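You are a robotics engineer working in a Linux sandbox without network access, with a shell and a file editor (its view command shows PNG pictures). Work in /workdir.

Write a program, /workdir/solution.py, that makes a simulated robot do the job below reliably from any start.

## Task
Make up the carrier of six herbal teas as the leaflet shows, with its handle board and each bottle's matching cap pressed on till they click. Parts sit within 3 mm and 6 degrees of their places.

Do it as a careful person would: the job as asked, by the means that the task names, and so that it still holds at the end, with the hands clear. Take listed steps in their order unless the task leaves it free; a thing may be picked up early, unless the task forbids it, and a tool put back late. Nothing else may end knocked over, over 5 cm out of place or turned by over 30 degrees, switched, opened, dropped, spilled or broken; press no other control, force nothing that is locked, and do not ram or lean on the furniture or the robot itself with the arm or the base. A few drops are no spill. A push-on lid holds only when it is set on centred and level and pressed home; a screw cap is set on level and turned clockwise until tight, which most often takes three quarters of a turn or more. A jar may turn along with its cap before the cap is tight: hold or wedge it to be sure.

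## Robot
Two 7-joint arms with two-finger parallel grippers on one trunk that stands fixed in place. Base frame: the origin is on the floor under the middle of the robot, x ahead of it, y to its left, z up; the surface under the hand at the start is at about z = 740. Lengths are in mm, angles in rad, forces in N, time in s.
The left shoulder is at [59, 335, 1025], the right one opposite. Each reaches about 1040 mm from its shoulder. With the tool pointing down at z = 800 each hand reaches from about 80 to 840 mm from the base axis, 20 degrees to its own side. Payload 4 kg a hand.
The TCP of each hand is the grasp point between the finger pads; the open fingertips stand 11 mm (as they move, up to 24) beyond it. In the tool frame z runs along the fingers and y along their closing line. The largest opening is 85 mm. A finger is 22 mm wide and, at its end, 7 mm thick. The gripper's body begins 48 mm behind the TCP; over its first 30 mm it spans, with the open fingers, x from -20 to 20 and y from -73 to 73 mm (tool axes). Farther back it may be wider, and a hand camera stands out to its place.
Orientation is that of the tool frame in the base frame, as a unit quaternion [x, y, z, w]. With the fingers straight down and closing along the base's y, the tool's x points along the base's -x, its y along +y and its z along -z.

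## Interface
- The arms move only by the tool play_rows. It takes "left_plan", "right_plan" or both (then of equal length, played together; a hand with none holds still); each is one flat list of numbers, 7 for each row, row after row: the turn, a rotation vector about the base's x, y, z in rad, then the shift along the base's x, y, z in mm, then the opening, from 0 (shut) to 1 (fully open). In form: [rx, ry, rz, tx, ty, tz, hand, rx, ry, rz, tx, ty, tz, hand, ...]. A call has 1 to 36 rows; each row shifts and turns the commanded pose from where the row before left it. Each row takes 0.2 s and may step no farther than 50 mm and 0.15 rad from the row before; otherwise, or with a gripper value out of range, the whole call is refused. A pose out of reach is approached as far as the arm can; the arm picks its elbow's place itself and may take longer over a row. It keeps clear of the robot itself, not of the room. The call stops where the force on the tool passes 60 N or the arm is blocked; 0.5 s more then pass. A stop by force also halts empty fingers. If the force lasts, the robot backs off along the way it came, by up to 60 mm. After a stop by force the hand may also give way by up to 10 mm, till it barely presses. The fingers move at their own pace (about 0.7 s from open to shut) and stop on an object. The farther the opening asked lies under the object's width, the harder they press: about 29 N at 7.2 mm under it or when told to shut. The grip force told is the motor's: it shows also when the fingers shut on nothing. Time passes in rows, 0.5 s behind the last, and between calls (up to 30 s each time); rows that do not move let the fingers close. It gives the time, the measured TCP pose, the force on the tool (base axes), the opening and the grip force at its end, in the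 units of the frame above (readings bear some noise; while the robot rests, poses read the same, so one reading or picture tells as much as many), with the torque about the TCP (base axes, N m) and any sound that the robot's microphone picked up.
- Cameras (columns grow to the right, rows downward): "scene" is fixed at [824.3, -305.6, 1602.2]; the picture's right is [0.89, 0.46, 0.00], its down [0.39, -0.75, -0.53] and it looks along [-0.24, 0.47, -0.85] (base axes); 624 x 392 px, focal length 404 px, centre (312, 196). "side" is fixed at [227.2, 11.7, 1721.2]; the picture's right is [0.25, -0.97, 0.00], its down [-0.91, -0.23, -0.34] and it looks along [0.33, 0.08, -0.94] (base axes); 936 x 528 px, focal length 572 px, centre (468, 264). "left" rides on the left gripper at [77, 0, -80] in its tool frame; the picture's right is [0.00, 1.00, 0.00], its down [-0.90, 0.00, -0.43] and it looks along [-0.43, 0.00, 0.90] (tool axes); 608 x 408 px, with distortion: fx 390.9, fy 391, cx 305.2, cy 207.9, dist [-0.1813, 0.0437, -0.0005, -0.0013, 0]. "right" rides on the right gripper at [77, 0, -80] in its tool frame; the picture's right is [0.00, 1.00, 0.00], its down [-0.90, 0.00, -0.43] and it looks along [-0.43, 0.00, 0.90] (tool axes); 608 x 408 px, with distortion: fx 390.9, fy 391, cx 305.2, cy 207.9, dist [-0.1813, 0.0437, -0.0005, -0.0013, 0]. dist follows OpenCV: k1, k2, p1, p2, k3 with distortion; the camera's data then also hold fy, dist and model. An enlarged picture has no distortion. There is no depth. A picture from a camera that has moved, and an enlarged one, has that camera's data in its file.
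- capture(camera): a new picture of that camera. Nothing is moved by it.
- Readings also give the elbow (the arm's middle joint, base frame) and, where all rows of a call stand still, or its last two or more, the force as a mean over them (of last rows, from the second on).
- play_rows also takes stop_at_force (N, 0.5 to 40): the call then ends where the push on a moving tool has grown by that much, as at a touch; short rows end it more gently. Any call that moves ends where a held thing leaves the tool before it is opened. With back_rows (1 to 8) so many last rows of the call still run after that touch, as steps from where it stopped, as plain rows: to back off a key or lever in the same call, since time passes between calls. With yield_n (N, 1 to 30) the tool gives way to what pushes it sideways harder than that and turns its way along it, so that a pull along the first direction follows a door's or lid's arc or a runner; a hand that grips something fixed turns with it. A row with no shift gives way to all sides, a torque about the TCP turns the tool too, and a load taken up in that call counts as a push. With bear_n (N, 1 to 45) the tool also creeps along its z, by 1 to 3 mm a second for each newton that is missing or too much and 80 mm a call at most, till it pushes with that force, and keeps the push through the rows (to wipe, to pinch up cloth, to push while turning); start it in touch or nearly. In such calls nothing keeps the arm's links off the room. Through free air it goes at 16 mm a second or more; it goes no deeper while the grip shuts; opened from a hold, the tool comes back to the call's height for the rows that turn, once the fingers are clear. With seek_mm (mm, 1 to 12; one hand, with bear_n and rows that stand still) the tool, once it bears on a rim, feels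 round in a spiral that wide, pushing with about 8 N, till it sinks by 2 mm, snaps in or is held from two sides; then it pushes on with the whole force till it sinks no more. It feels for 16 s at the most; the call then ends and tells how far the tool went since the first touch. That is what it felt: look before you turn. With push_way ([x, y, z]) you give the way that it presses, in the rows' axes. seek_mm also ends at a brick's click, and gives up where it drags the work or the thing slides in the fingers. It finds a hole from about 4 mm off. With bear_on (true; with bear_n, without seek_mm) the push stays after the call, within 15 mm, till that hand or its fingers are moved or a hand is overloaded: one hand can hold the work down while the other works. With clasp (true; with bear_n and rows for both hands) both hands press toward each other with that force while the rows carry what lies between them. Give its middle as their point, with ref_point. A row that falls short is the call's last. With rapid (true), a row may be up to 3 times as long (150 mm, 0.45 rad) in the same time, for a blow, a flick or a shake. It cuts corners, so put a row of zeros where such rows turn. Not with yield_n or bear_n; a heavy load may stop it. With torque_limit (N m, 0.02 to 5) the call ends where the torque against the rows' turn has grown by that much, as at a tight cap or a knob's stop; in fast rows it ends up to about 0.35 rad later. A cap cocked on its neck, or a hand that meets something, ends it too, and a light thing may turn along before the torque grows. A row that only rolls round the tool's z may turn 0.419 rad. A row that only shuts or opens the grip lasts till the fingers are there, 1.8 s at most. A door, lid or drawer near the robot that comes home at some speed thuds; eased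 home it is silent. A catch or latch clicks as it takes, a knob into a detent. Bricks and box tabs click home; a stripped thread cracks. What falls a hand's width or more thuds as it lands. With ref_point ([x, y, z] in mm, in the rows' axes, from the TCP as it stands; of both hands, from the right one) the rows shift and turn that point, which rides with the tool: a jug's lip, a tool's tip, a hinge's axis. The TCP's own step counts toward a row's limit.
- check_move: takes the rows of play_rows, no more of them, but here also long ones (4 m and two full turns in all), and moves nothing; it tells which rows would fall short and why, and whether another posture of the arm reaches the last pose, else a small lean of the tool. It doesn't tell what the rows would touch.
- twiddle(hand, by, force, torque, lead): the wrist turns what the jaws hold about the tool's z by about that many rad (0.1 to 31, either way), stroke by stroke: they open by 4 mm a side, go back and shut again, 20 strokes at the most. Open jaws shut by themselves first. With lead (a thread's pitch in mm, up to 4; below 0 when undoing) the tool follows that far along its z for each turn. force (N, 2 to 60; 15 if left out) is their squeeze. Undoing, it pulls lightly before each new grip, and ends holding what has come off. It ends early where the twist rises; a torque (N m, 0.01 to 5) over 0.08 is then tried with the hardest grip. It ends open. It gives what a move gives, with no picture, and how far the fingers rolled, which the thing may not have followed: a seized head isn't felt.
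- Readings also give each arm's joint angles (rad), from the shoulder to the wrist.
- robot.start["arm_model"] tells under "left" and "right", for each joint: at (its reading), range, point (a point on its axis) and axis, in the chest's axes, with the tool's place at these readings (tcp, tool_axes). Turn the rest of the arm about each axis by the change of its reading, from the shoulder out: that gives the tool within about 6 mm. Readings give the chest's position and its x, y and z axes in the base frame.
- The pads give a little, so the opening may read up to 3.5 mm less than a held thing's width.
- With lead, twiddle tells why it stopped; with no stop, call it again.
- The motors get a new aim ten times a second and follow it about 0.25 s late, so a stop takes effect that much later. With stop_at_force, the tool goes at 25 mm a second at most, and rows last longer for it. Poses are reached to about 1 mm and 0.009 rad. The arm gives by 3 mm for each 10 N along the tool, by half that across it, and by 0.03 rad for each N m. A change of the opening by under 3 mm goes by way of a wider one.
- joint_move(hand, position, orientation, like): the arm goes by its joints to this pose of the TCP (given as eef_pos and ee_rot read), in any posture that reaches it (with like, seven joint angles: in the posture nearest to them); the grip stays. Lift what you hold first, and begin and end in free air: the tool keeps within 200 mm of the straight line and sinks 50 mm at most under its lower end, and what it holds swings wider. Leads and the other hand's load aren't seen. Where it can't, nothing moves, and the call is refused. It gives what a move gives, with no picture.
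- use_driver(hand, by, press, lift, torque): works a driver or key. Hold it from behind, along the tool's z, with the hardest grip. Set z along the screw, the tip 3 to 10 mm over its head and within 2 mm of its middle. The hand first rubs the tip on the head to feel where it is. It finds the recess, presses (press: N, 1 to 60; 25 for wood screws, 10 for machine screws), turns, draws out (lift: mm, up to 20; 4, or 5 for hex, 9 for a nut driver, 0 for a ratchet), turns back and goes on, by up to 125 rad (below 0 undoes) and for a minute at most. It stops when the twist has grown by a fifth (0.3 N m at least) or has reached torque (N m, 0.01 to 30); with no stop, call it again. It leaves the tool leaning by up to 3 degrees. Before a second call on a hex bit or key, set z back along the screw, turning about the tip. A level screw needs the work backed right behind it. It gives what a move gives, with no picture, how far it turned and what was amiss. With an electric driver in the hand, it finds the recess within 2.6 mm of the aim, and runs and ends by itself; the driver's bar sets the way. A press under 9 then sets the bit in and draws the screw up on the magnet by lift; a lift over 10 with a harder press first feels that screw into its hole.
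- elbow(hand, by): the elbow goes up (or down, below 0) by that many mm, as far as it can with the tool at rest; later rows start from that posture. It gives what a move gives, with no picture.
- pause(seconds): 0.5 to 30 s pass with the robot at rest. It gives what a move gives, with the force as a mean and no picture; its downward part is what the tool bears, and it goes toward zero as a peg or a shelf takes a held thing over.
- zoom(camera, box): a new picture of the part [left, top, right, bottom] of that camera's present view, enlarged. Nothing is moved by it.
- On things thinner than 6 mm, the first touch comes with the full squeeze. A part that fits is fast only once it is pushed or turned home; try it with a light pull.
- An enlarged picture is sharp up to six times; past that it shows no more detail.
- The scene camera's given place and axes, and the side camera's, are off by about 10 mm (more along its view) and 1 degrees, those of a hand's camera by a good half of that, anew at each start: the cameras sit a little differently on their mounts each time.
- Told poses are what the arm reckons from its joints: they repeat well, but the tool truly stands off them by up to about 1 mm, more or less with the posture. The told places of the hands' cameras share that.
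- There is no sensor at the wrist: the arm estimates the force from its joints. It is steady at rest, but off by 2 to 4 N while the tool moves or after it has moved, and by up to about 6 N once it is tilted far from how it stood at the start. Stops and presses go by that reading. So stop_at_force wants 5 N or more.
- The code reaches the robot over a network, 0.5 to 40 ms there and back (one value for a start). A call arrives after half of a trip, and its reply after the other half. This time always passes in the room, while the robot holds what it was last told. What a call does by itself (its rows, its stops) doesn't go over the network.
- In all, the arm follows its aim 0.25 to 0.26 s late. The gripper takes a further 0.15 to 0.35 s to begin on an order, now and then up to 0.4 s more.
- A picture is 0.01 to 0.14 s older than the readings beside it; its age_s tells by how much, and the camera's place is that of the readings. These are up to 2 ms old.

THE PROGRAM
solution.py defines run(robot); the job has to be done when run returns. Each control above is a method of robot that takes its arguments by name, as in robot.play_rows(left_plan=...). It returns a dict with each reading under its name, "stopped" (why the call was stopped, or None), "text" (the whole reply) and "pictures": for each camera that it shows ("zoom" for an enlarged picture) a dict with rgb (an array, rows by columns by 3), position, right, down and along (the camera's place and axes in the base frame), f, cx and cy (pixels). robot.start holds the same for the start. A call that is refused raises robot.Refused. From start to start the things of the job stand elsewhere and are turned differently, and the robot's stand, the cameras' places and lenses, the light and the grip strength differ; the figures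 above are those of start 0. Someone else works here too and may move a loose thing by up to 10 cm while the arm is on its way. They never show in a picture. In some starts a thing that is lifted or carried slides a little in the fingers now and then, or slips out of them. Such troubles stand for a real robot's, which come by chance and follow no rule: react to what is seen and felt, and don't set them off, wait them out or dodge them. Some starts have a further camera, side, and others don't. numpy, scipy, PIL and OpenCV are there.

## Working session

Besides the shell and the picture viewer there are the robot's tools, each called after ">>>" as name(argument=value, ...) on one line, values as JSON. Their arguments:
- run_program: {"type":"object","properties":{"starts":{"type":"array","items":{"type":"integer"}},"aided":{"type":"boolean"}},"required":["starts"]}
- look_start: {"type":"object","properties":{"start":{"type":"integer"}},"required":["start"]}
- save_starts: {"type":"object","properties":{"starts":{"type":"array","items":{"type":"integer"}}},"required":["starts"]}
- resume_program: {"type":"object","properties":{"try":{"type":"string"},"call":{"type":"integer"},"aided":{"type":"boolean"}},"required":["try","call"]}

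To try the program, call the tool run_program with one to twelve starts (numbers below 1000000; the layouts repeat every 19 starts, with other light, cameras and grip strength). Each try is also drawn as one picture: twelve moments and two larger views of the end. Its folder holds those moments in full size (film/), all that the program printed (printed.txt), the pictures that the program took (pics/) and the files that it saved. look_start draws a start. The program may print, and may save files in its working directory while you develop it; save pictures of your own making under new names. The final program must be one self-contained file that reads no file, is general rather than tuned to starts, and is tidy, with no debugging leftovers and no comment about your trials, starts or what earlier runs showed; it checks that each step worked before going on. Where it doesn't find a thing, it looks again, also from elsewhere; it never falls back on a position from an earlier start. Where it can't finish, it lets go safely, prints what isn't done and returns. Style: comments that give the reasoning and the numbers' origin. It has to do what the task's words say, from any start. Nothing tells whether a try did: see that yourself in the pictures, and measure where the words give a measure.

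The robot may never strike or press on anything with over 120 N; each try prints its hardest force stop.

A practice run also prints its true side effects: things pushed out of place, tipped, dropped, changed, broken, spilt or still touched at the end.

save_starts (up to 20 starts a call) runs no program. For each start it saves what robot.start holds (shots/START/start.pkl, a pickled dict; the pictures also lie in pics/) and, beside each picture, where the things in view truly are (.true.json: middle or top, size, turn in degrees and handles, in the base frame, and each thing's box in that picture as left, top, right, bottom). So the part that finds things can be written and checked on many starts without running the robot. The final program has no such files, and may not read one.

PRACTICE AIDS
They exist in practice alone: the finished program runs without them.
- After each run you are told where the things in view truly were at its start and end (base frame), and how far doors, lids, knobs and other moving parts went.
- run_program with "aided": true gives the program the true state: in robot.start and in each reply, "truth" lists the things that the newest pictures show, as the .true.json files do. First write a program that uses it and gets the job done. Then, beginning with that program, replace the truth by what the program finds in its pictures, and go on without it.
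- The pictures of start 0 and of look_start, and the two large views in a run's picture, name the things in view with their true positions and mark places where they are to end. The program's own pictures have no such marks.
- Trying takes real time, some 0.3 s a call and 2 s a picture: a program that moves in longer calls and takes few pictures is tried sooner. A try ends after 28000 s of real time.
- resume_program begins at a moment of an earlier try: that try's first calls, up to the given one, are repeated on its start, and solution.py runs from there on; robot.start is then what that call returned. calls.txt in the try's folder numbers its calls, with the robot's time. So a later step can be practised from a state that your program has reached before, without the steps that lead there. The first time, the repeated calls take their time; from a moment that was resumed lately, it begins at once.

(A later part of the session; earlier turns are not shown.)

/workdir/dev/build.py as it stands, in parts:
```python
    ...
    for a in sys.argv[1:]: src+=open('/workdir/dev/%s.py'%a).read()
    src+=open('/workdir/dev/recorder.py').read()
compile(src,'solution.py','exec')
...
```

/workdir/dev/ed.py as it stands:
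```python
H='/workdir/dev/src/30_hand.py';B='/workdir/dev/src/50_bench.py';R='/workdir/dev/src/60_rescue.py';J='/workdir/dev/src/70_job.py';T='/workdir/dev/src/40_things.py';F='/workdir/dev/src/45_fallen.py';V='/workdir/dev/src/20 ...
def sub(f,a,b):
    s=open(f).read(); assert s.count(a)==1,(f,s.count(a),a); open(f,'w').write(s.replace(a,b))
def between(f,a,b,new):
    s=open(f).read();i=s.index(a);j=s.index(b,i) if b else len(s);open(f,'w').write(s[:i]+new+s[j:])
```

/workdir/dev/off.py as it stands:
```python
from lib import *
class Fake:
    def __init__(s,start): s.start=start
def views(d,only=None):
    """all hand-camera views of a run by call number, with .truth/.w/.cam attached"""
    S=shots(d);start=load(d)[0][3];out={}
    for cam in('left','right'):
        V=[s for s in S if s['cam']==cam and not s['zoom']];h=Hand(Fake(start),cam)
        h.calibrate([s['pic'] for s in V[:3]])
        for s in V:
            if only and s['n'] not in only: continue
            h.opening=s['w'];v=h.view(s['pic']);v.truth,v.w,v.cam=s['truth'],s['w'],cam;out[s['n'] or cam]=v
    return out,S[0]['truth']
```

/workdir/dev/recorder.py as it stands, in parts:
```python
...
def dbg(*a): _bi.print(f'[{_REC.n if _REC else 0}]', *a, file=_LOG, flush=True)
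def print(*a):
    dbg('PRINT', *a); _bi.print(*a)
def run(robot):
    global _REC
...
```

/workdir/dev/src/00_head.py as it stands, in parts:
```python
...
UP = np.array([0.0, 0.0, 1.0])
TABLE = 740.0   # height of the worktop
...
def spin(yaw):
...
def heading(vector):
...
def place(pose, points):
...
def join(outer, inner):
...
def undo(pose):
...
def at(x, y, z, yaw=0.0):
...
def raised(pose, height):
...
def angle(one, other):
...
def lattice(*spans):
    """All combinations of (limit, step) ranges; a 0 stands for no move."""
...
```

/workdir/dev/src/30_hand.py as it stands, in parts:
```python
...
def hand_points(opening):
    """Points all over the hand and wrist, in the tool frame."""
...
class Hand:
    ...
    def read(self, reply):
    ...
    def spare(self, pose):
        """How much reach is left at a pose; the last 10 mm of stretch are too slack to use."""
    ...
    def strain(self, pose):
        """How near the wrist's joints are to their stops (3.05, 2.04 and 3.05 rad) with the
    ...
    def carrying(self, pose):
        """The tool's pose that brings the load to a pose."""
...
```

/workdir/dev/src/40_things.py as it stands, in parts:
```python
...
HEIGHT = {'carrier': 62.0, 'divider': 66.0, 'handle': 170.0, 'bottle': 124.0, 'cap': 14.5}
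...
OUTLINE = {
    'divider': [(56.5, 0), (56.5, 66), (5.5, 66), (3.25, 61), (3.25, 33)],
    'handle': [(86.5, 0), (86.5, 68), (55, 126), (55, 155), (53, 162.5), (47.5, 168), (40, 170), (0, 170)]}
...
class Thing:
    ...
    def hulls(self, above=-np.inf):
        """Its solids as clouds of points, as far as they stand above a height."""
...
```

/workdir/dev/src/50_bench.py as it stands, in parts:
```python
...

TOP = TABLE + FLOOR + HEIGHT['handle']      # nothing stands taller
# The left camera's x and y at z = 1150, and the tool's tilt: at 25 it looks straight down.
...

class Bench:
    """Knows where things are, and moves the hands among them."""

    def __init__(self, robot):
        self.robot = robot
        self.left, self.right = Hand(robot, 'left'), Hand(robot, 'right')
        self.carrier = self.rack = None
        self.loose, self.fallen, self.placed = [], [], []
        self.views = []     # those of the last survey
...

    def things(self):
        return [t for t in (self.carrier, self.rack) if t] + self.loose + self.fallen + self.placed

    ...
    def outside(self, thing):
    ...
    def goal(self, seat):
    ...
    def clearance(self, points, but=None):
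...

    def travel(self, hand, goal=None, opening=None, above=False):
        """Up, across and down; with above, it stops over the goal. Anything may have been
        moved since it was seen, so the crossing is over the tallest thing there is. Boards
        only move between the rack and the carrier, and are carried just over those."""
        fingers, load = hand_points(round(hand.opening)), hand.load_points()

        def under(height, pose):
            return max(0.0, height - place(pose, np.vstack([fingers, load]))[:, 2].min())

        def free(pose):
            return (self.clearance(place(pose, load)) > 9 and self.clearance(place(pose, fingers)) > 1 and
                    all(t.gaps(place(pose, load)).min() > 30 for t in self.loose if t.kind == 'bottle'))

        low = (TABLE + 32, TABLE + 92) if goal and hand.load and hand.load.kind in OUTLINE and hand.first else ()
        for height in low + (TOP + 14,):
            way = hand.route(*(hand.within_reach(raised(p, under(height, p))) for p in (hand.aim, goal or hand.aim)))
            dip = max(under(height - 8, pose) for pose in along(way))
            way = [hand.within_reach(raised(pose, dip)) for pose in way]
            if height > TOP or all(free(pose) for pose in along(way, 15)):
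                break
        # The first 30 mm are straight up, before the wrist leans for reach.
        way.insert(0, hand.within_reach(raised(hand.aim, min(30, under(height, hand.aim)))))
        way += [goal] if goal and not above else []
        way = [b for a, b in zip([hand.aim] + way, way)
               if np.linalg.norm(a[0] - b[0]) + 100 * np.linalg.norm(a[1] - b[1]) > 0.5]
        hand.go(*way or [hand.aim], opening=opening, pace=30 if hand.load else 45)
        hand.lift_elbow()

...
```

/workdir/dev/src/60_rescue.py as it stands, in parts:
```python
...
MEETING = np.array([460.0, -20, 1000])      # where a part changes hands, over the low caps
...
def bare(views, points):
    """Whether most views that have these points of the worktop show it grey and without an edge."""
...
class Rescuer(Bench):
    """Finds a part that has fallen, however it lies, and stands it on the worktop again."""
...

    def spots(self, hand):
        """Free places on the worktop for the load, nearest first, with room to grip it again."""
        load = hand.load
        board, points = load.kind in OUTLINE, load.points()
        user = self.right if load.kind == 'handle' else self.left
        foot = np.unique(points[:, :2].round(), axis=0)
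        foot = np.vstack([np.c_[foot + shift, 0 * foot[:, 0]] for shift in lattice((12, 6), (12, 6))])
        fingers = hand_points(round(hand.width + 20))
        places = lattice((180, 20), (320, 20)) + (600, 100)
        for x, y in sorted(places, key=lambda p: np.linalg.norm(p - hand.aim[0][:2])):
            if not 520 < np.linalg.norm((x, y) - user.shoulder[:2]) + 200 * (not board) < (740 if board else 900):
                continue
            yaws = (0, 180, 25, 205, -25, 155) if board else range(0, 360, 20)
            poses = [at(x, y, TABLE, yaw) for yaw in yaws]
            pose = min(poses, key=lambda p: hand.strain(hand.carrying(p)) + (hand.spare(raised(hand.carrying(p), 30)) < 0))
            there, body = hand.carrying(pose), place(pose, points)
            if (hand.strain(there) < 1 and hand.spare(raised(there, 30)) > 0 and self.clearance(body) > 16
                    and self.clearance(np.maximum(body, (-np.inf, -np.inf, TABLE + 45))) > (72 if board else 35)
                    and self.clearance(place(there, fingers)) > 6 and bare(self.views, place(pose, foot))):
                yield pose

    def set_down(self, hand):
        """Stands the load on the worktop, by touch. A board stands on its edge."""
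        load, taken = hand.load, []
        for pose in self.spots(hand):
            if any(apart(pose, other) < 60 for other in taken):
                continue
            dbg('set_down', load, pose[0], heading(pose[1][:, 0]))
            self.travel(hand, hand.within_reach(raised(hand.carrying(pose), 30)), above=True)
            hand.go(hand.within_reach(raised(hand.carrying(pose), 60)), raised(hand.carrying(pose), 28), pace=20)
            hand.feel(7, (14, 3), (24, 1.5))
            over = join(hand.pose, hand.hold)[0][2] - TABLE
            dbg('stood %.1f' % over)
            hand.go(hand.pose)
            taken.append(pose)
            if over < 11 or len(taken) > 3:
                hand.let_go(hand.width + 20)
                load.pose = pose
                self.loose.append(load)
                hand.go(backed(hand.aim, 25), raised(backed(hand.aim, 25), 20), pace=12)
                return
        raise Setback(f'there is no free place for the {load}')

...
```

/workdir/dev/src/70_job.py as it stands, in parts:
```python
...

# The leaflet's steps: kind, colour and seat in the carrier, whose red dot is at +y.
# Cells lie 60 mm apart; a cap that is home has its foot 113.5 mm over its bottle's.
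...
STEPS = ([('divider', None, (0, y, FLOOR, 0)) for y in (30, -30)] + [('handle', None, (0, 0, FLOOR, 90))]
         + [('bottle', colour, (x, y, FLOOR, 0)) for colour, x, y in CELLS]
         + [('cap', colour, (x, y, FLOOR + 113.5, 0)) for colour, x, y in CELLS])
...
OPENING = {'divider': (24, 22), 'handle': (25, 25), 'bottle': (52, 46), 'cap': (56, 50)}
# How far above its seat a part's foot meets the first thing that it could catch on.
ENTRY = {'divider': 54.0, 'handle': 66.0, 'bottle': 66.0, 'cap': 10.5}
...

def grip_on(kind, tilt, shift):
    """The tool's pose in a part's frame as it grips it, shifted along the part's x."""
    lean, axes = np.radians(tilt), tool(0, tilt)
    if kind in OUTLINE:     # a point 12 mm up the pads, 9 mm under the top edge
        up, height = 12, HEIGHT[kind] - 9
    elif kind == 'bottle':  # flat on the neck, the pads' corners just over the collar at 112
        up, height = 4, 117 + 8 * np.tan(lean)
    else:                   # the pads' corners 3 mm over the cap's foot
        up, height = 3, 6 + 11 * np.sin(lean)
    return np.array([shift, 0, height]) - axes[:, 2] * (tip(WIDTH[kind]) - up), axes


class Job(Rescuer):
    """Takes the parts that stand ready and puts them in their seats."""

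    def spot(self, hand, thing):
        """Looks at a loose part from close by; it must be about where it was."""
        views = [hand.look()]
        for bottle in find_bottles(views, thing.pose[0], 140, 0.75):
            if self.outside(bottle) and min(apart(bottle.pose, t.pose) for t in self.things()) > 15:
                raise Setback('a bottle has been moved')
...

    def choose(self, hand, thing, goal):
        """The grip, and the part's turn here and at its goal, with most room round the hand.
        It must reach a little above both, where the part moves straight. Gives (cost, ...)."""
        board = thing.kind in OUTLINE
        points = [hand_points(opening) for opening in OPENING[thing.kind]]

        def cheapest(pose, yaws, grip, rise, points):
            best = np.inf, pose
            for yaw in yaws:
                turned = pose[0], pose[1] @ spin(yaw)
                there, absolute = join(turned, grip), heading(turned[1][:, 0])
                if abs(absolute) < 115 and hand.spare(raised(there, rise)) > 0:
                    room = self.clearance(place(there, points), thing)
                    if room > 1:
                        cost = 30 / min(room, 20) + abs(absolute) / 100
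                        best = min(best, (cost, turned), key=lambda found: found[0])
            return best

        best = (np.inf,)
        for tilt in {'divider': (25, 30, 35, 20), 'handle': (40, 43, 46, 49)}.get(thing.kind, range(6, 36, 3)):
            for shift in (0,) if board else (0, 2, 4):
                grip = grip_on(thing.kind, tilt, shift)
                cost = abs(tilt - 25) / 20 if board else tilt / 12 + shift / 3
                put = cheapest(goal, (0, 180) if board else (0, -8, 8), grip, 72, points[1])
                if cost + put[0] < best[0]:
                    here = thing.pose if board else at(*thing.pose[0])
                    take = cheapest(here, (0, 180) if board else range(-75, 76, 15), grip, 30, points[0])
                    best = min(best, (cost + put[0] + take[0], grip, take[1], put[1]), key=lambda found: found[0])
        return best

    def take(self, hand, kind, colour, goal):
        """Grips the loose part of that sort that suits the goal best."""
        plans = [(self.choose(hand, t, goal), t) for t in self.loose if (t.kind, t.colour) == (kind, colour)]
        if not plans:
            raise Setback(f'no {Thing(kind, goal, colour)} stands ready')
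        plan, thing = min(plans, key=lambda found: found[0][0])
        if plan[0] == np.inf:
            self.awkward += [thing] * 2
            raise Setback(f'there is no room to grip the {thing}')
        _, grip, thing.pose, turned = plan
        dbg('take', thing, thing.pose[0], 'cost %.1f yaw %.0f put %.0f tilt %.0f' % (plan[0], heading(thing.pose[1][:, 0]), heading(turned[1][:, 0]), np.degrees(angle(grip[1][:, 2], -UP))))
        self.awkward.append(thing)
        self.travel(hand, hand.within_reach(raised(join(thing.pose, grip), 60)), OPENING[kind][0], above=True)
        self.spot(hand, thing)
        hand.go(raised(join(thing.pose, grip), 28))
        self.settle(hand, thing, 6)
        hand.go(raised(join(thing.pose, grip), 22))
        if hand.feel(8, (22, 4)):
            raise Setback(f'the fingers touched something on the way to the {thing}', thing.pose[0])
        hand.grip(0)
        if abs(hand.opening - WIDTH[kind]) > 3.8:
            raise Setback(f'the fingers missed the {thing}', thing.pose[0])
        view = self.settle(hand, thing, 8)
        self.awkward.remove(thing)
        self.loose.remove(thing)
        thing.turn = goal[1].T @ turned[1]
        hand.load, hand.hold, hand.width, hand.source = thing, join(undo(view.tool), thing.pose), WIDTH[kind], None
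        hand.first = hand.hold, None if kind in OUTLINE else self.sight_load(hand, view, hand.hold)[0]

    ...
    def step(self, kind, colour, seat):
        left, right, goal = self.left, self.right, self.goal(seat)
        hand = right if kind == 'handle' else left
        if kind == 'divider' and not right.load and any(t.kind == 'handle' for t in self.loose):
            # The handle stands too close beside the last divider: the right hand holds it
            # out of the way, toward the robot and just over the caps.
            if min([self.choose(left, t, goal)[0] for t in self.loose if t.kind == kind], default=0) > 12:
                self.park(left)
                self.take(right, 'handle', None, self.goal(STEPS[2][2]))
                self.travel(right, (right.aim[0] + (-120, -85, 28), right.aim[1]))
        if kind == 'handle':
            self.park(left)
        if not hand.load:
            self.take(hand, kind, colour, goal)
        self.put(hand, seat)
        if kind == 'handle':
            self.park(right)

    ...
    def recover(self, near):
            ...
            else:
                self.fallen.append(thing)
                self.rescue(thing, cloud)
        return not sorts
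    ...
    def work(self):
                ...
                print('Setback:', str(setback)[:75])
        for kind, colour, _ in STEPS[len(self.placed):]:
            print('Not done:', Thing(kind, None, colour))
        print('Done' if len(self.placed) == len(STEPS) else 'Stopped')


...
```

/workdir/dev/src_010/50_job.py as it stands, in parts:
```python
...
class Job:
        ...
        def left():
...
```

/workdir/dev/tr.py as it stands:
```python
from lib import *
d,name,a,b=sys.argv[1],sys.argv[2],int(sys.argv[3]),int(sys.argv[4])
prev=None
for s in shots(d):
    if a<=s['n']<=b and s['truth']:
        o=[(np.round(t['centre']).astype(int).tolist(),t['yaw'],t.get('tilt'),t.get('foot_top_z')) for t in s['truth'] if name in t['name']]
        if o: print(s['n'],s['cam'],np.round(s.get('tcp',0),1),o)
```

>>> run_program(starts=[39,40,43,44,45,46], aided=true)

```text
start 39: the program ran to its end; ended at 269 s after 158 calls; force stops 0; side effects: cr cross0 is still touched; picture: runs/014_start39/film.png
truly, at the start (base frame, mm): wooden bottle carrier middle [700.0, 107.0, 771.0], turned -82.0 degrees; short divider middle [749.0, -35.0, 777.0], turned 0.0 degrees; short divider middle [749.0, -75.0, 777.0], turned 0.0 degrees; yellow tea bottle middle [548.0, 185.0, 802.0], turned -64.0 degrees; yellow tea bottle middle [721.0, 387.0, 802.0], turned 47.0 degrees; red tea bottle middle [752.0, 296.0, 802.0], turned 30.0 degrees; red tea bottle middle [617.0, 420.0, 802.0], turned 1.0 degrees; green tea bottle middle [665.0, 280.0, 802.0], turned 4.0 degrees; green tea bottle middle [461.0, 270.0, 802.0], turned -7.0 degrees; handle board middle [749.0, -115.0, 829.0], turned 0.0 degrees; yellow bottle cap middle [577.0, 47.0,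 747.0], turned 78.0 degrees; yellow bottle cap middle [503.0, -189.0, 747.0], turned 97.0 degrees; red bottle cap middle [526.0, -113.0, 747.0], turned 79.0 degrees; red bottle cap middle [404.0, 81.0, 747.0], turned 116.0 degrees; green bottle cap middle [666.0, -164.0, 747.0], turned 61.0 degrees; green bottle cap middle [492.0, -13.0, 747.0], turned 80.0 degrees
truly, at the end (base frame, mm): wooden bottle carrier middle [700.0, 107.0, 771.0], turned -82.0 degrees; short divider middle [444.0, -28.0, 984.0], turned 15.0 degrees; short divider middle [749.0, -75.0, 777.0], turned 0.0 degrees; yellow tea bottle middle [548.0, 185.0, 802.0], turned -64.0 degrees; yellow tea bottle middle [721.0, 387.0, 802.0], turned 47.0 degrees; red tea bottle middle [752.0, 296.0, 802.0], turned 30.0 degrees; red tea bottle middle [617.0, 420.0, 802.0], turned 1.0 degrees; green tea bottle middle [665.0, 280.0, 802.0], turned 4.0 degrees; green tea bottle middle [461.0, 270.0, 802.0], turned -7.0 degrees; handle board middle [749.0, -115.0, 829.0], turned 0.0 degrees; yellow bottle cap middle [577.0, 47.0, 747.0], turned 78.0 degrees; yellow bottle cap middle [503.0, -189.0, 747.0], turned 97.0 degrees; red bottle cap middle [526.0, -113.0, 747.0], turned 79.0 degrees; red bottle cap middle [404.0, 81.0, 747.0], turned 116.0 degrees; green bottle cap middle [666.0, -164.0, 747.0], turned 61.0 degrees; green bottle cap middle [492.0, -13.0, 747.0], turned 80.0 degrees
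Setback: the divider has slipped out
Setback: the divider cannot be gripped as it lies
Setback: there is no free place for the divider
Setback: there is no free place for the divider
Setback: there is no free place for the divider
Setback: there is no free place for the divider
Setback: there is no free place for the divider
Setback: there is no free place for the divider
Setback: there is no free place for the divider
Setback: there is no free place for the divider
Setback: there is no free place for the divider
Not done: divider
Not done: divider
Not done: handle
Not done: yellow bottle
Not done: yellow bottle
Not done: red bottle
Not done: red bottle
Not done: green bottle
Not done: green bottle
Not done: yellow cap
Not done: yellow cap
Not done: red cap
Not done: red cap
Not done: green cap
Not done: green cap
Stopped

start 40: the program ran to its end; ended at 202 s after 123 calls; force stops 0; side effects: cr cross0 is still touched; picture: runs/014_start40/film.png
truly, at the start (base frame, mm): wooden bottle carrier middle [650.0, 115.0, 771.0], turned -83.0 degrees; short divider middle [749.0, -35.0, 777.0], turned 0.0 degrees; short divider middle [749.0, -75.0, 777.0], turned 0.0 degrees; yellow tea bottle middle [483.0, 255.0, 802.0], turned -5.0 degrees; yellow tea bottle middle [751.0, 410.0, 802.0], turned 55.0 degrees; red tea bottle middle [721.0, 323.0, 802.0], turned 9.0 degrees; red tea bottle middle [643.0, 386.0, 802.0], turned 6.0 degrees; green tea bottle middle [554.0, 278.0, 802.0], turned -5.0 degrees; green tea bottle middle [476.0, 331.0, 802.0], turned 0.0 degrees; handle board middle [749.0, -115.0, 829.0], turned 0.0 degrees; yellow bottle cap middle [600.0, -34.0, 747.0], turned 95.0 degrees; yellow bottle cap middle [435.0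, -178.0, 747.0], turned 66.0 degrees; red bottle cap middle [410.0, -11.0, 747.0], turned 74.0 degrees; red bottle cap middle [505.0, 44.0, 747.0], turned 58.0 degrees; green bottle cap middle [552.0, -186.0, 747.0], turned 98.0 degrees; green bottle cap middle [474.0, -36.0, 747.0], turned 102.0 degrees
truly, at the end (base frame, mm): wooden bottle carrier middle [650.0, 115.0, 771.0], turned -83.0 degrees; short divider middle [484.0, -28.0, 991.0], turned 154.0 degrees; short divider middle [749.0, -75.0, 777.0], turned 0.0 degrees; yellow tea bottle middle [483.0, 255.0, 802.0], turned -5.0 degrees; yellow tea bottle middle [751.0, 410.0, 802.0], turned 55.0 degrees; red tea bottle middle [721.0, 323.0, 802.0], turned 9.0 degrees; red tea bottle middle [643.0, 386.0, 802.0], turned 6.0 degrees; green tea bottle middle [554.0, 278.0, 802.0], turned -5.0 degrees; green tea bottle middle [476.0, 331.0, 802.0], turned 0.0 degrees; handle board middle [749.0, -115.0, 829.0], turned 0.0 degrees; yellow bottle cap middle [600.0, -34.0, 747.0], turned 95.0 degrees; yellow bottle cap middle [435.0, -178.0, 747.0], turned 66.0 degrees; red bottle cap middle [410.0, -11.0, 747.0], turned 74.0 degrees; red bottle cap middle [505.0, 44.0, 747.0], turned 58.0 degrees; green bottle cap middle [552.0, -186.0, 747.0], turned 98.0 degrees; green bottle cap middle [474.0, -36.0, 747.0], turned 102.0 degrees
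Setback: the divider has slipped out
Setback: there is no free place for the divider
Setback: there is no free place for the divider
Setback: there is no free place for the divider
Setback: there is no free place for the divider
Setback: there is no free place for the divider
Setback: there is no free place for the divider
Setback: there is no free place for the divider
Setback: there is no free place for the divider
Setback: there is no free place for the divider
Setback: there is no free place for the divider
Not done: divider
Not done: divider
Not done: handle
Not done: yellow bottle
Not done: yellow bottle
Not done: red bottle
Not done: red bottle
Not done: green bottle
Not done: green bottle
Not done: yellow cap
Not done: yellow cap
Not done: red cap
Not done: red cap
Not done: green cap
Not done: green cap
Stopped

start 43: the program ran to its end; ended at 147 s after 99 calls; force stops 0; side effects: cr handle is still touched; picture: runs/014_start43/film.png
truly, at the start (base frame, mm): wooden bottle carrier middle [609.0, 115.0, 771.0], turned -101.0 degrees; short divider middle [749.0, -35.0, 777.0], turned 0.0 degrees; short divider middle [749.0, -75.0, 777.0], turned 0.0 degrees; yellow tea bottle middle [432.0, 223.0, 802.0], turned -28.0 degrees; yellow tea bottle middle [793.0, 385.0, 802.0], turned 47.0 degrees; red tea bottle middle [743.0, 226.0, 802.0], turned 40.0 degrees; red tea bottle middle [636.0, 423.0, 802.0], turned 20.0 degrees; green tea bottle middle [611.0, 275.0, 802.0], turned -21.0 degrees; green tea bottle middle [500.0, 324.0, 802.0], turned -30.0 degrees; handle board middle [749.0, -115.0, 829.0], turned 0.0 degrees; yellow bottle cap middle [483.0, 61.0, 747.0], turned 99.0 degrees; yellow bottle cap middle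 [449.0, -103.0, 747.0], turned 62.0 degrees; red bottle cap middle [599.0, -43.0, 747.0], turned 103.0 degrees; red bottle cap middle [448.0, -14.0, 747.0], turned 101.0 degrees; green bottle cap middle [515.0, -44.0, 747.0], turned 106.0 degrees; green bottle cap middle [608.0, -136.0, 747.0], turned 119.0 degrees
truly, at the end (base frame, mm): wooden bottle carrier middle [609.0, 115.0, 771.0], turned -101.0 degrees; short divider middle [615.0, 144.0, 781.0], turned -11.0 degrees; short divider middle [743.0, -64.0, 791.0], turned 0.0 degrees; yellow tea bottle middle [432.0, 223.0, 802.0], turned -28.0 degrees; yellow tea bottle middle [793.0, 385.0, 802.0], turned 47.0 degrees; red tea bottle middle [743.0, 226.0, 802.0], turned 40.0 degrees; red tea bottle middle [636.0, 423.0, 802.0], turned 20.0 degrees; green tea bottle middle [611.0, 275.0, 802.0], turned -21.0 degrees; green tea bottle middle [500.0, 324.0, 802.0], turned -30.0 degrees; handle board middle [629.0, -199.0, 857.0], turned 0.0 degrees; yellow bottle cap middle [483.0, 61.0, 747.0], turned 99.0 degrees; yellow bottle cap middle [449.0, -103.0, 747.0], turned 62.0 degrees; red bottle cap middle [599.0, -43.0, 747.0], turned 103.0 degrees; red bottle cap middle [448.0, -14.0, 747.0], turned 101.0 degrees; green bottle cap middle [515.0, -44.0, 747.0], turned 106.0 degrees; green bottle cap middle [608.0, -136.0, 747.0], turned 119.0 degrees
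Setback: the divider has slipped out
Setback: there is no free place for the handle
Setback: there is no free place for the handle
Setback: there is no free place for the handle
Setback: there is no free place for the handle
Setback: there is no free place for the handle
Setback: there is no free place for the handle
Setback: there is no free place for the handle
Setback: there is no free place for the handle
Setback: there is no free place for the handle
Setback: there is no free place for the handle
Not done: divider
Not done: handle
Not done: yellow bottle
Not done: yellow bottle
Not done: red bottle
Not done: red bottle
Not done: green bottle
Not done: green bottle
Not done: yellow cap
Not done: yellow cap
Not done: red cap
Not done: red cap
Not done: green cap
Not done: green cap
Stopped

start 44: the program ran to its end; ended at 394 s after 251 calls; force stops 0; side effects: none; picture: runs/014_start44/film.png
truly, at the start (base frame, mm): wooden bottle carrier middle [685.0, 117.0, 771.0], turned -98.0 degrees; short divider middle [749.0, -35.0, 777.0], turned 0.0 degrees; short divider middle [749.0, -75.0, 777.0], turned 0.0 degrees; yellow tea bottle middle [452.0, 229.0, 802.0], turned -73.0 degrees; yellow tea bottle middle [725.0, 406.0, 802.0], turned 51.0 degrees; red tea bottle middle [723.0, 288.0, 802.0], turned 39.0 degrees; red tea bottle middle [629.0, 420.0, 802.0], turned 48.0 degrees; green tea bottle middle [550.0, 247.0, 802.0], turned -16.0 degrees; green tea bottle middle [470.0, 361.0, 802.0], turned -40.0 degrees; handle board middle [749.0, -115.0, 829.0], turned 0.0 degrees; yellow bottle cap middle [647.0, -39.0, 747.0], turned 97.0 degrees; yellow bottle cap middle [420.0, -42.0, 747.0], turned 111.0 degrees; red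 bottle cap middle [517.0, -115.0, 747.0], turned 74.0 degrees; red bottle cap middle [547.0, 25.0, 747.0], turned 89.0 degrees; green bottle cap middle [688.0, -196.0, 747.0], turned 95.0 degrees; green bottle cap middle [613.0, -144.0, 747.0], turned 126.0 degrees
truly, at the end (base frame, mm): wooden bottle carrier middle [685.0, 117.0, 771.0], turned -98.0 degrees; short divider middle [689.0, 146.0, 781.0], turned -8.0 degrees; short divider middle [681.0, 87.0, 781.0], turned -9.0 degrees; yellow tea bottle middle [452.0, 229.0, 802.0], turned -73.0 degrees; yellow tea bottle middle [725.0, 406.0, 802.0], turned 51.0 degrees; red tea bottle middle [723.0, 288.0, 802.0], turned 39.0 degrees; red tea bottle middle [629.0, 420.0, 802.0], turned 48.0 degrees; green tea bottle middle [550.0, 247.0, 802.0], turned -16.0 degrees; green tea bottle middle [470.0, 361.0, 802.0], turned -40.0 degrees; handle board middle [504.0, 118.0, 825.0], turned 24.0 degrees; yellow bottle cap middle [637.0, -38.0, 747.0], turned 96.0 degrees; yellow bottle cap middle [420.0, -42.0, 747.0], turned 111.0 degrees; red bottle cap middle [514.0, -116.0, 747.0], turned 69.0 degrees; red bottle cap middle [547.0, 25.0, 747.0], turned 89.0 degrees; green bottle cap middle [690.0, -195.0, 747.0], turned 95.0 degrees; green bottle cap middle [611.0, -145.0, 747.0], turned 126.0 degrees
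Setback: the handle has slipped out
Setback: the handle has slipped out
Setback: there is no free place for the handle
Setback: there is no free place for the handle
Setback: there is no free place for the handle
Setback: there is no free place for the handle
Setback: there is no free place for the handle
Setback: there is no free place for the handle
Setback: there is no free place for the handle
Setback: there is no free place for the handle
Not done: handle
Not done: yellow bottle
Not done: yellow bottle
Not done: red bottle
Not done: red bottle
Not done: green bottle
Not done: green bottle
Not done: yellow cap
Not done: yellow cap
Not done: red cap
Not done: red cap
Not done: green cap
Not done: green cap
Stopped

start 45: the program ran to its end; ended at 201 s after 120 calls; force stops 0; side effects: cr cross0 is still touched; picture: runs/014_start45/film.png
truly, at the start (base frame, mm): wooden bottle carrier middle [697.0, 129.0, 771.0], turned -83.0 degrees; short divider middle [749.0, -35.0, 777.0], turned 0.0 degrees; short divider middle [749.0, -75.0, 777.0], turned 0.0 degrees; yellow tea bottle middle [437.0, 212.0, 802.0], turned -59.0 degrees; yellow tea bottle middle [736.0, 391.0, 802.0], turned 37.0 degrees; red tea bottle middle [715.0, 304.0, 802.0], turned 41.0 degrees; red tea bottle middle [628.0, 424.0, 802.0], turned 4.0 degrees; green tea bottle middle [571.0, 285.0, 802.0], turned 15.0 degrees; green tea bottle middle [450.0, 358.0, 802.0], turned 11.0 degrees; handle board middle [749.0, -115.0, 829.0], turned 0.0 degrees; yellow bottle cap middle [495.0, 55.0, 747.0], turned 127.0 degrees; yellow bottle cap middle [479.0, -158.0, 747.0], turned 103.0 degrees; red bottle cap middle [407.0, -6.0, 747.0], turned 113.0 degrees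; red bottle cap middle [501.0, -42.0, 747.0], turned 78.0 degrees; green bottle cap middle [591.0, -202.0, 747.0], turned 128.0 degrees; green bottle cap middle [591.0, -96.0, 747.0], turned 55.0 degrees
truly, at the end (base frame, mm): wooden bottle carrier middle [697.0, 129.0, 771.0], turned -83.0 degrees; short divider middle [442.0, -16.0, 980.0], turned 160.0 degrees; short divider middle [749.0, -75.0, 777.0], turned 0.0 degrees; yellow tea bottle middle [437.0, 212.0, 802.0], turned -59.0 degrees; yellow tea bottle middle [736.0, 391.0, 802.0], turned 37.0 degrees; red tea bottle middle [715.0, 304.0, 802.0], turned 41.0 degrees; red tea bottle middle [628.0, 424.0, 802.0], turned 4.0 degrees; green tea bottle middle [571.0, 285.0, 802.0], turned 15.0 degrees; green tea bottle middle [450.0, 358.0, 802.0], turned 11.0 degrees; handle board middle [749.0, -115.0, 829.0], turned 0.0 degrees; yellow bottle cap middle [495.0, 55.0, 747.0], turned 127.0 degrees; yellow bottle cap middle [479.0, -158.0, 747.0], turned 103.0 degrees; red bottle cap middle [407.0, -6.0, 747.0], turned 113.0 degrees; red bottle cap middle [501.0, -42.0, 747.0], turned 78.0 degrees; green bottle cap middle [591.0, -202.0, 747.0], turned 128.0 degrees; green bottle cap middle [591.0, -96.0, 747.0], turned 55.0 degrees
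Setback: the divider has slipped out
Setback: there is no free place for the divider
Setback: there is no free place for the divider
Setback: there is no free place for the divider
Setback: there is no free place for the divider
Setback: there is no free place for the divider
Setback: there is no free place for the divider
Setback: there is no free place for the divider
Setback: there is no free place for the divider
Setback: there is no free place for the divider
Setback: there is no free place for the divider
Not done: divider
Not done: divider
Not done: handle
Not done: yellow bottle
Not done: yellow bottle
Not done: red bottle
Not done: red bottle
Not done: green bottle
Not done: green bottle
Not done: yellow cap
Not done: yellow cap
Not done: red cap
Not done: red cap
Not done: green cap
Not done: green cap
Stopped

start 46: the program ran to its end; ended at 182 s after 116 calls; force stops 0; side effects: cr cross0 is still touched; picture: runs/014_start46/film.png
truly, at the start (base frame, mm): wooden bottle carrier middle [619.0, 126.0, 771.0], turned -93.0 degrees; short divider middle [749.0, -35.0, 777.0], turned 0.0 degrees; short divider middle [749.0, -75.0, 777.0], turned 0.0 degrees; yellow tea bottle middle [486.0, 240.0, 802.0], turned -45.0 degrees; yellow tea bottle middle [745.0, 408.0, 802.0], turned 48.0 degrees; red tea bottle middle [765.0, 174.0, 802.0], turned 44.0 degrees; red tea bottle middle [639.0, 400.0, 802.0], turned 30.0 degrees; green tea bottle middle [709.0, 297.0, 802.0], turned 23.0 degrees; green tea bottle middle [515.0, 334.0, 802.0], turned -7.0 degrees; handle board middle [749.0, -115.0, 829.0], turned 0.0 degrees; yellow bottle cap middle [650.0, -69.0, 747.0], turned 122.0 degrees; yellow bottle cap middle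 [426.0, -73.0, 747.0], turned 52.0 degrees; red bottle cap middle [426.0, 20.0, 747.0], turned 57.0 degrees; red bottle cap middle [439.0, 86.0, 747.0], turned 92.0 degrees; green bottle cap middle [517.0, -196.0, 747.0], turned 74.0 degrees; green bottle cap middle [493.0, -56.0, 747.0], turned 108.0 degrees
truly, at the end (base frame, mm): wooden bottle carrier middle [619.0, 126.0, 771.0], turned -93.0 degrees; short divider middle [744.0, -29.0, 817.0], turned 0.0 degrees; short divider middle [749.0, -75.0, 777.0], turned 0.0 degrees; yellow tea bottle middle [486.0, 240.0, 802.0], turned -45.0 degrees; yellow tea bottle middle [745.0, 408.0, 802.0], turned 48.0 degrees; red tea bottle middle [765.0, 174.0, 802.0], turned 44.0 degrees; red tea bottle middle [639.0, 400.0, 802.0], turned 30.0 degrees; green tea bottle middle [709.0, 297.0, 802.0], turned 23.0 degrees; green tea bottle middle [515.0, 334.0, 802.0], turned -7.0 degrees; handle board middle [749.0, -115.0, 829.0], turned 0.0 degrees; yellow bottle cap middle [650.0, -69.0, 747.0], turned 122.0 degrees; yellow bottle cap middle [426.0, -73.0, 747.0], turned 52.0 degrees; red bottle cap middle [426.0, 20.0, 747.0], turned 57.0 degrees; red bottle cap middle [439.0, 86.0, 747.0], turned 92.0 degrees; green bottle cap middle [517.0, -196.0, 747.0], turned 74.0 degrees; green bottle cap middle [493.0, -56.0, 747.0], turned 108.0 degrees
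Setback: the divider has slipped out
Setback: there is no free place for the divider
Setback: there is no free place for the divider
Setback: there is no free place for the divider
Setback: there is no free place for the divider
Setback: there is no free place for the divider
Setback: there is no free place for the divider
Setback: there is no free place for the divider
Setback: there is no free place for the divider
Setback: there is no free place for the divider
Setback: there is no free place for the divider
Not done: divider
Not done: divider
Not done: handle
Not done: yellow bottle
Not done: yellow bottle
Not done: red bottle
Not done: red bottle
Not done: green bottle
Not done: green bottle
Not done: yellow cap
Not done: yellow cap
Not done: red cap
Not done: red cap
Not done: green cap
Not done: green cap
Stopped
```

```bash
cd /workdir; python dev/res.py runs/014_start* | grep -v "no free place\|Not done\|missing\|PRINT Stopped"
```

```text
== runs/014_start39
  [0] TODO {0, 8, 11, 13} 
  [29] DROP divider 8 15 [694.3 121.9 900.49] 
  [29] PRINT Setback: the divider has slipped out 
  [70] seek divider [694.3 121.9] 0.6 [705.5 67.3 780.27] 
  [70] FOUND divider 0.6 [705.5 67.3 780.27] tilt 87 
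  [70] PRINT Setback: the divider cannot be gripped as it lies 
  [112] seek divider [705.5 67.3 ] 0.6 [706.3 67. 779.29] 
  [112] FOUND divider 0.6 [706.3 67. 779.29] tilt 86 
  [112] RESCUE left [44. 0. 33.] 66 tilt 6 handover 
  [115] close_on divider [-1.6 0.8 -3.8 ] 0.63 
  [117] felt False -2.9 
  [124] review divider 0.5 [4.0 0.2 4.6] [-1.9 -1.9 1.3 ] 
  [126] close_on divider [0.5 1.7 -1.38] 0.45 
  [128] felt False -2.9 
== runs/014_start40
  [0] TODO {0, 1, 12, 5} 
  [31] DROP divider 9 16 [647.3 132.7 901.04] 
  [31] PRINT Setback: the divider has slipped out 
  [73] seek divider [647.3 132.7 ] 0.7 [669.3 70.5 779.66] 
  [73] FOUND divider 0.7 [669.3 70.5 779.66] tilt 88 
  [73] RESCUE left [-44. 0. 33.] 66 tilt 8 handover 
  [76] close_on divider [0.1 -0.3 -0.03] 0.71 
  [78] felt False -2.9 
  [86] review divider 0.9 [0. 0. 0.] [-0. 0. -0.] 
  [88] close_on divider [-0.8 0.1 0. ] 0.54 
  [90] felt False -2.5 
== runs/014_start43
  [0] TODO {1, 3, 13, 9} 
  [62] DROP divider 6 13 [679.6 -4.5 899.2 ] 
  [62] PRINT Setback: the divider has slipped out 
== runs/014_start44
  [0] TODO {2, 4, 13, 14} 
  [73] DROP handle 1 8 [631.3 -163.0 953.71] 
  [73] PRINT Setback: the handle has slipped out 
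  [115] seek handle [631.3 -163.0] 0.6 [611.3 -105.6 759.47] 
  [115] FOUND handle 0.6 [611.3 -105.6 759.47] tilt 89 
  [115] RESCUE right [11. 0. 160.5] 19 tilt 1 handover 
  [118] close_on handle [2.2 0.5 0.45] 0.63 
  [120] felt False -6.3 
  [127] review handle 0.7 [0. 0. 0.] [-0. 0. -0.] 
  [129] close_on handle [-0.7 0.8 1.56] 0.69 
  [131] felt False -2.5 
  [137] set_down handle [420. 80. 740.] -155.00000000000003 
  [140] stood 2.0 
  [174] PRINT Setback: the handle has slipped out 
  [215] seek handle [451.8 66.4] 0.7 [465.3 98.8 825.72] 
  [215] FOUND handle 0.7 [465.3 98.8 825.72] tilt 0 
  [215] RESCUE left [-4.5 0. 117. ] 5 tilt 0 
  [218] close_on handle [-1.1 -1.0 5.43] 0.49 
  [220] felt False -2.8 
== runs/014_start45
  [0] TODO {0, 1, 3, 11, 12} 
  [29] DROP divider 10 17 [693.3 146.0 901.68] 
  [29] PRINT Setback: the divider has slipped out 
  [70] seek divider [693.3 146.0] 0.8 [707.2 78.5 787.48] 
  [70] FOUND divider 0.8 [707.2 78.5 787.48] tilt 104 
  [70] RESCUE left [0. 0. 33.] 66 tilt 25 handover 
  [73] close_on divider [-0.1 0.2 0.4 ] 0.85 
  [75] felt False -5.3 
  [83] review divider 0.6 [3.0 -0.3 5.6] [-0.2 2.6 -0.42] 
  [85] close_on divider [-0.6 0.4 -0.1 ] 0.88 
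  [87] felt False -2.5 
== runs/014_start46
  [0] TODO {0, 1, 8, 11, 14} 
  [29] DROP divider 7 14 [672. 72.9 900.76] 
  [29] PRINT Setback: the divider has slipped out 
  [70] seek divider [672. 72.9] 0.8 [745.2 -27.9 790.81] 
  [81] FOUND divider 0.8 [744.9 -27.8 792.1 ] tilt 0 
  [81] RESCUE right [13. 0. 57.] 5 tilt 12 
  [84] close_on divider [-0.2 0.1 0.72] 0.36 
  [86] felt False -2.6 
```

```bash
cd /workdir && sed -n '/\[140\] stood/,/\[175\]/p' runs/014_start44/log.txt | grep -v "?" | cut -c1-120 | tail -8; python dev/calls.py runs/014_start44 165 175 q | cut -c1-190; python dev/tr.py runs/014_start44 handle 140 200 | cut -c1-120 | awk 'NR%2==0'
```

```text
[251] PRINT Not done: green bottle
[251] PRINT Not done: yellow cap
[251] PRINT Not done: yellow cap
[251] PRINT Not done: red cap
[251] PRINT Not done: red cap
[251] PRINT Not done: green cap
[251] PRINT Not done: green cap
[251] PRINT Stopped
165 l 6 t267 [  481   321  1030] yaw0 tilt5 w84.8 F [-1 -2  0] elb [  155   348  1434] q [-0.1  0.2 -0.2  1.7  0.   1.2 -0.1] 
166 r 12 t271 [ 412   75  973] yaw25 tilt40 w24.7 F [-1 -3  1] elb [ 116 -208 1423] q [ 1.2  0.3  0.1  2.   1.   0.4 -1.5] 
167 capture right
168 r 2 t272 [ 413   76  941] yaw25 tilt40 w24.7 F [ 0 -2  1] elb [ 116 -179 1414] q [ 1.2  0.4  0.2  2.   1.1  0.3 -1.7] 
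169 capture right
170 r 1 t272 [ 414   77  935] yaw25 tilt40 w24.7 F [ 0 -1  2] elb [ 115 -173 1411] q [ 1.3  0.4  0.2  2.   1.2  0.3 -1.7] 
171 r 6 t274 [ 413   77  912] yaw25 tilt40 w24.7 F [ 0 -1  1] elb [ 109 -149 1402] q [ 1.3  0.5  0.3  2.1  1.3  0.2 -1.9] 
172 r 2 t276 [ 413   76  912] yaw25 tilt40 w4.7 F [ 0 -1  0] elb [ 109 -149 1401] q [ 1.3  0.5  0.3  2.1  1.3  0.2 -1.9] 
173 capture right
174 r 19 t278 [  451    66  1004] yaw33 tilt40 w0.0 F [ 1 -1  0] elb [ 140 -247 1430] q [ 0.9  0.3 -0.1  1.9  0.8  0.4 -1. ] stopped in row 10 (right hand): the held thing left the tool; the
175 l 2 t279 [  481   320  1030] yaw-0 tilt5 w84.8 F [-2 -2  0] elb [  156   348  1434] q [-0.1  0.2 -0.2  1.7  0.1  1.2 -0.1] 
156 left [  665.3   309.6  1044.8] [([423, 80, 825], 25.0, 0, [740.0, 910.0])]
160 left [ 664.7  -99.  1044.6] [([423, 80, 825], 25.0, 0, [740.0, 910.0])]
164 left [  516.7   130.6  1053.2] [([423, 80, 825], 25.0, 0, [740.0, 910.0])]
169 right [ 413.3   76.4  940.7] [([423, 80, 825], 25.0, 0, [740.0, 910.0])]
182 left [  532.    310.8  1056. ] [([466, 99, 825], 24.0, 0, [740.0, 910.0])]
186 left [  664.     80.3  1044.9] [([466, 99, 825], 24.0, 0, [740.0, 910.0])]
190 left [ 531.4  -60.  1055.4] [([466, 99, 825], 24.0, 0, [740.0, 910.0])]
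194 left [  443.1   229.7  1070.4] [([466, 99, 825], 24.0, 0, [740.0, 910.0])]
198 left [  727.7   200.1  1040.9] [([466, 99, 825], 24.0, 0, [740.0, 910.0])]
```

```bash
cd /workdir/dev && python - <<'EOF'
from ed import *
s=open(J).read()
# move the steps, grip_on and choose to the bench
i=s.index("# The leaflet's steps");j=s.index("# How far above its seat")
steps=s[i:j];s=s[:i]+s[j:]
i=s.index("def grip_on(");j=s.index("class Job(")
grip=s[i:j];s=s[:i]+s[j:]
i=s.index("    def choose(");j=s.index("    def take(")
choose=s[i:j];s=s[:i]+s[j:]
open(J,'w').write(s)
sub(B,"TOP = TABLE",steps+"TOP = TABLE")
sub(B,"class Bench:",grip+"class Bench:")
sub(B,"    def travel(",choose+"    def travel(")
sub(B,"cost = 30 / min(room, 20) + abs(absolute) / 100","cost = 30 / min(room, 20) + abs(absolute) / 100 + 5 * max(0, hand.strain(there) - 1)")
sub(B,"""    def things(self):""","""    def user(self, kind):
        \"\"\"The hand that puts in parts of a kind.\"\"\"
        return self.right if kind == 'handle' else self.left

    def things(self):""")
sub(B,"""    def travel(""",'''    def handy(self, thing):
        """Whether a standing part can be taken and put in its seat with room to spare."""
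        seat = next(step[2] for step in STEPS[len(self.placed):] if step[:2] == (thing.kind, thing.colour))
        return self.choose(self.user(thing.kind), thing, self.goal(seat))[0] < (9 if thing.kind in OUTLINE else 16)

    def travel(''')
sub(J,"hand = right if kind == 'handle' else left","hand = self.user(kind)")
between(R,"    def spots(self","    def set_down(",'''    def spots(self, hand):
        """Free places on the worktop for the load, those with most room round them first.
        Places from which it is hard to take again come last."""
        load = hand.load
        points = load.points()
        foot = np.unique(points[:, :2].round(), axis=0) @ np.eye(2, 3)
        others = np.vstack([hull for t in self.things() for hull in t.hulls()])
        places = lattice((180, 15), (315, 15), (180, 15)) + (600, 115, 0)
        feet = np.einsum('kij,nj->kni', spin(places[:, 2:])[:, :2], foot) + places[:, None, :2]
        # The gripper passes over the caps and the rack, but needs room beside taller things.
        low, high = (cKDTree(some[:, :2]).query(feet)[0].min(1) for some in (others, others[others[:, 2] > TABLE + 30]))
        cost = 50 / np.clip(low, 1, 30) + 250 / np.clip(high, 1, 110) + np.linalg.norm(places[:, :2] - hand.aim[0][:2], axis=1) / 300
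        around = (foot[:, None] + lattice((8, 4), (8, 4), 0)).reshape(-1, 3)
        fingers, awkward = hand_points(round(hand.width + 20)), []
        for k in np.argsort(cost + 99 * (low < 11))[:min(2500, (low >= 11).sum())]:
            pose = at(*places[k, :2], TABLE, places[k, 2])
            there = hand.carrying(pose)
            if (hand.spare(raised(there, 30)) > 0 and hand.strain(there) < 1 and bare(self.views, place(pose, around))
                    and self.clearance(place(there, fingers)) > 6):
                if len(awkward) < 150 and not self.handy(Thing(load.kind, pose, load.colour)):
                    awkward.append(pose)
                else:
                    yield pose
        yield from awkward

''')
sub(J,"""        for kind, colour, _ in STEPS[len(self.placed):]:
            print('Not done:', Thing(kind, None, colour))
        print('Done' if len(self.placed) == len(STEPS) else 'Stopped')
""","""        left = collections.Counter(str(Thing(kind, None, colour)) for kind, colour, _ in STEPS[len(self.placed):])
        print('Not done: ' + ', '.join(f'{count} {name}' for name, count in left.items()) if left else 'Done')
""")
sub(J,"""            else:
                self.fallen.append(thing)""","""            elif (thing.kind in OUTLINE and abs(thing.pose[0][2] - TABLE - 9) < 13 and angle(thing.pose[1][:, 2], UP) < 0.04
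                  and self.outside(thing) and self.sought[sorts[0]] < 2 and self.handy(thing)):
                self.loose.append(Thing(thing.kind, at(*thing.pose[0], heading(thing.pose[1][:, 0]))))
            else:
                self.fallen.append(thing)""")
sub('/workdir/dev/recorder.py',"    dbg('PRINT', *a); _bi.print(*a)","    dbg('PRINT', *a)\n    if a[0] != 'Setback:': _bi.print(*a)")
EOF
cat > t_spot.py <<'EOF'
from off import *
import itertools,json
ds={}
for d in sorted(glob.glob('../runs/01[0-4]_*')): ds.setdefault(int(d.split('start')[1])%19,d)
for lay,d in sorted(ds.items()):
    L=load(d);ns=[n for n,name,k,r in L if name=='capture' and k['camera']=='left'][2:8]
    V,T=views(d,ns)
    if not T: continue
    b=Rescuer(Fake(L[0][3]));b.views=list(V.values());b.dot=1;b.rack=Thing('rack',at(749,-75,744))
    for t in T:
        k='carrier' if 'carrier' in t['name'] else 'cap' if 'cap' in t['name'] else 'bottle' if 'tea' in t['name'] else 'divider' if 'divider' in t['name'] else 'handle'
        c=t['centre'];th=Thing(k,at(c[0],c[1],c[2]-HEIGHT[k]/2,t['yaw']+90*(k=='carrier')),t['name'].split()[0] if k in('cap','bottle') else None)
        if k=='carrier': b.carrier=th
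        else: b.loose.append(th)
    out=[];allt=list(b.loose)
    for kind in('divider','handle'):
      for hand in(b.left,b.right):
        for tilt in(0,36,-36):
            th=[t for t in allt if t.kind==kind][0];b.loose=[t for t in allt if t is not th]
            hand.load,hand.hold,hand.width=th,undo(grip_on(kind,tilt,0)),5;hand.aim=(MEETING,np.eye(3))
            t0=time.time();p=next(b.spots(hand),None)
            out.append('--' if p is None else '%d,%d,%d%s%s'%(*p[0][:2],heading(p[1][:,0]),'' if b.handy(Thing(kind,p)) else '!','(%ds)'%(time.time()-t0) if time.time()-t0>5 else ''))
    print(lay,*out,flush=True)
EOF
timeout 550 python t_spot.py
```

```text
0 420,-95,-59 420,-125,-135 420,-125,-135 420,-95,119 420,-95,119 420,-95,119 420,-95,-59 435,-140,-29 435,-140,150 420,-95,119 420,-95,119 420,-95,119
1 435,-20,75 435,-20,75 435,-20,75 435,-20,75 435,-20,89 435,-20,75 435,-20,75 435,-20,75 435,-20,75 435,-20,75 435,-20,75 435,-20,75
2 435,-80,165 435,-80,-15 435,-80,165 435,-80,165 435,-80,-15 435,-80,165 435,-80,165 435,-80,-15 435,-80,165 435,-80,165 435,-80,165 435,-80,165
3 465,-20,-45 480,-50,-75 465,-35,119 465,-20,-45 465,-20,-45 465,-20,-45 465,-20,-45 450,-20,-59 450,-20,119 465,-20,135 465,-20,135 465,-20,135
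4 435,-20,-75 435,-20,-75 435,-20,-75 435,-20,-75 435,-20,-75 435,-20,-75 435,-35,-75 435,-35,-75 435,-35,105 435,-35,105 435,-35,105 435,-35,105
5 510,-125,45 510,-125,45 510,-125,45 510,-125,45 510,-140,59 510,-125,45 495,-140,-150 495,-140,29 495,-140,-150 495,-140,29 465,-155,0 465,-155,-180
6 465,-5,-59 465,-5,-75 465,-5,119 465,-5,-59 465,-5,-59 465,-5,-59 465,-5,-45 465,10,-59 465,10,105 465,-5,-45 465,-5,-45 465,-5,-45
7 450,-35,-105 450,-35,-105 450,-35,-105 450,-35,-105 450,-35,75 450,-35,-105 435,-80,-15 435,-80,-15 435,-80,165 435,-80,-15 435,-80,-15 435,-80,-15
8 495,-110,-165 495,-110,15 495,-110,-165 495,-110,15 420,-140,-45 495,-110,15 495,-110,-165 495,-110,15 495,-110,-165 495,-110,15 495,-110,15 495,-110,-165
9 465,-80,180 465,-80,0 465,-80,180 465,-80,180 435,-80,-15 465,-80,180 465,-80,180 465,-80,0 465,-80,180 465,-80,180 465,-80,0 465,-80,180
10 465,-20,-75 465,-20,-75 465,-20,-75 465,-20,-75 465,-20,-75 465,-20,-75 465,-20,105 465,-20,-75 465,-20,105 465,-20,105 465,-20,105 465,-20,105
11 420,-65,-75 420,-65,-75 420,-65,105 420,-65,-75 420,-65,-75 420,-65,-75 510,10,-75 510,10,-75 510,10,105 510,10,-75 510,10,-75 510,10,-75
```

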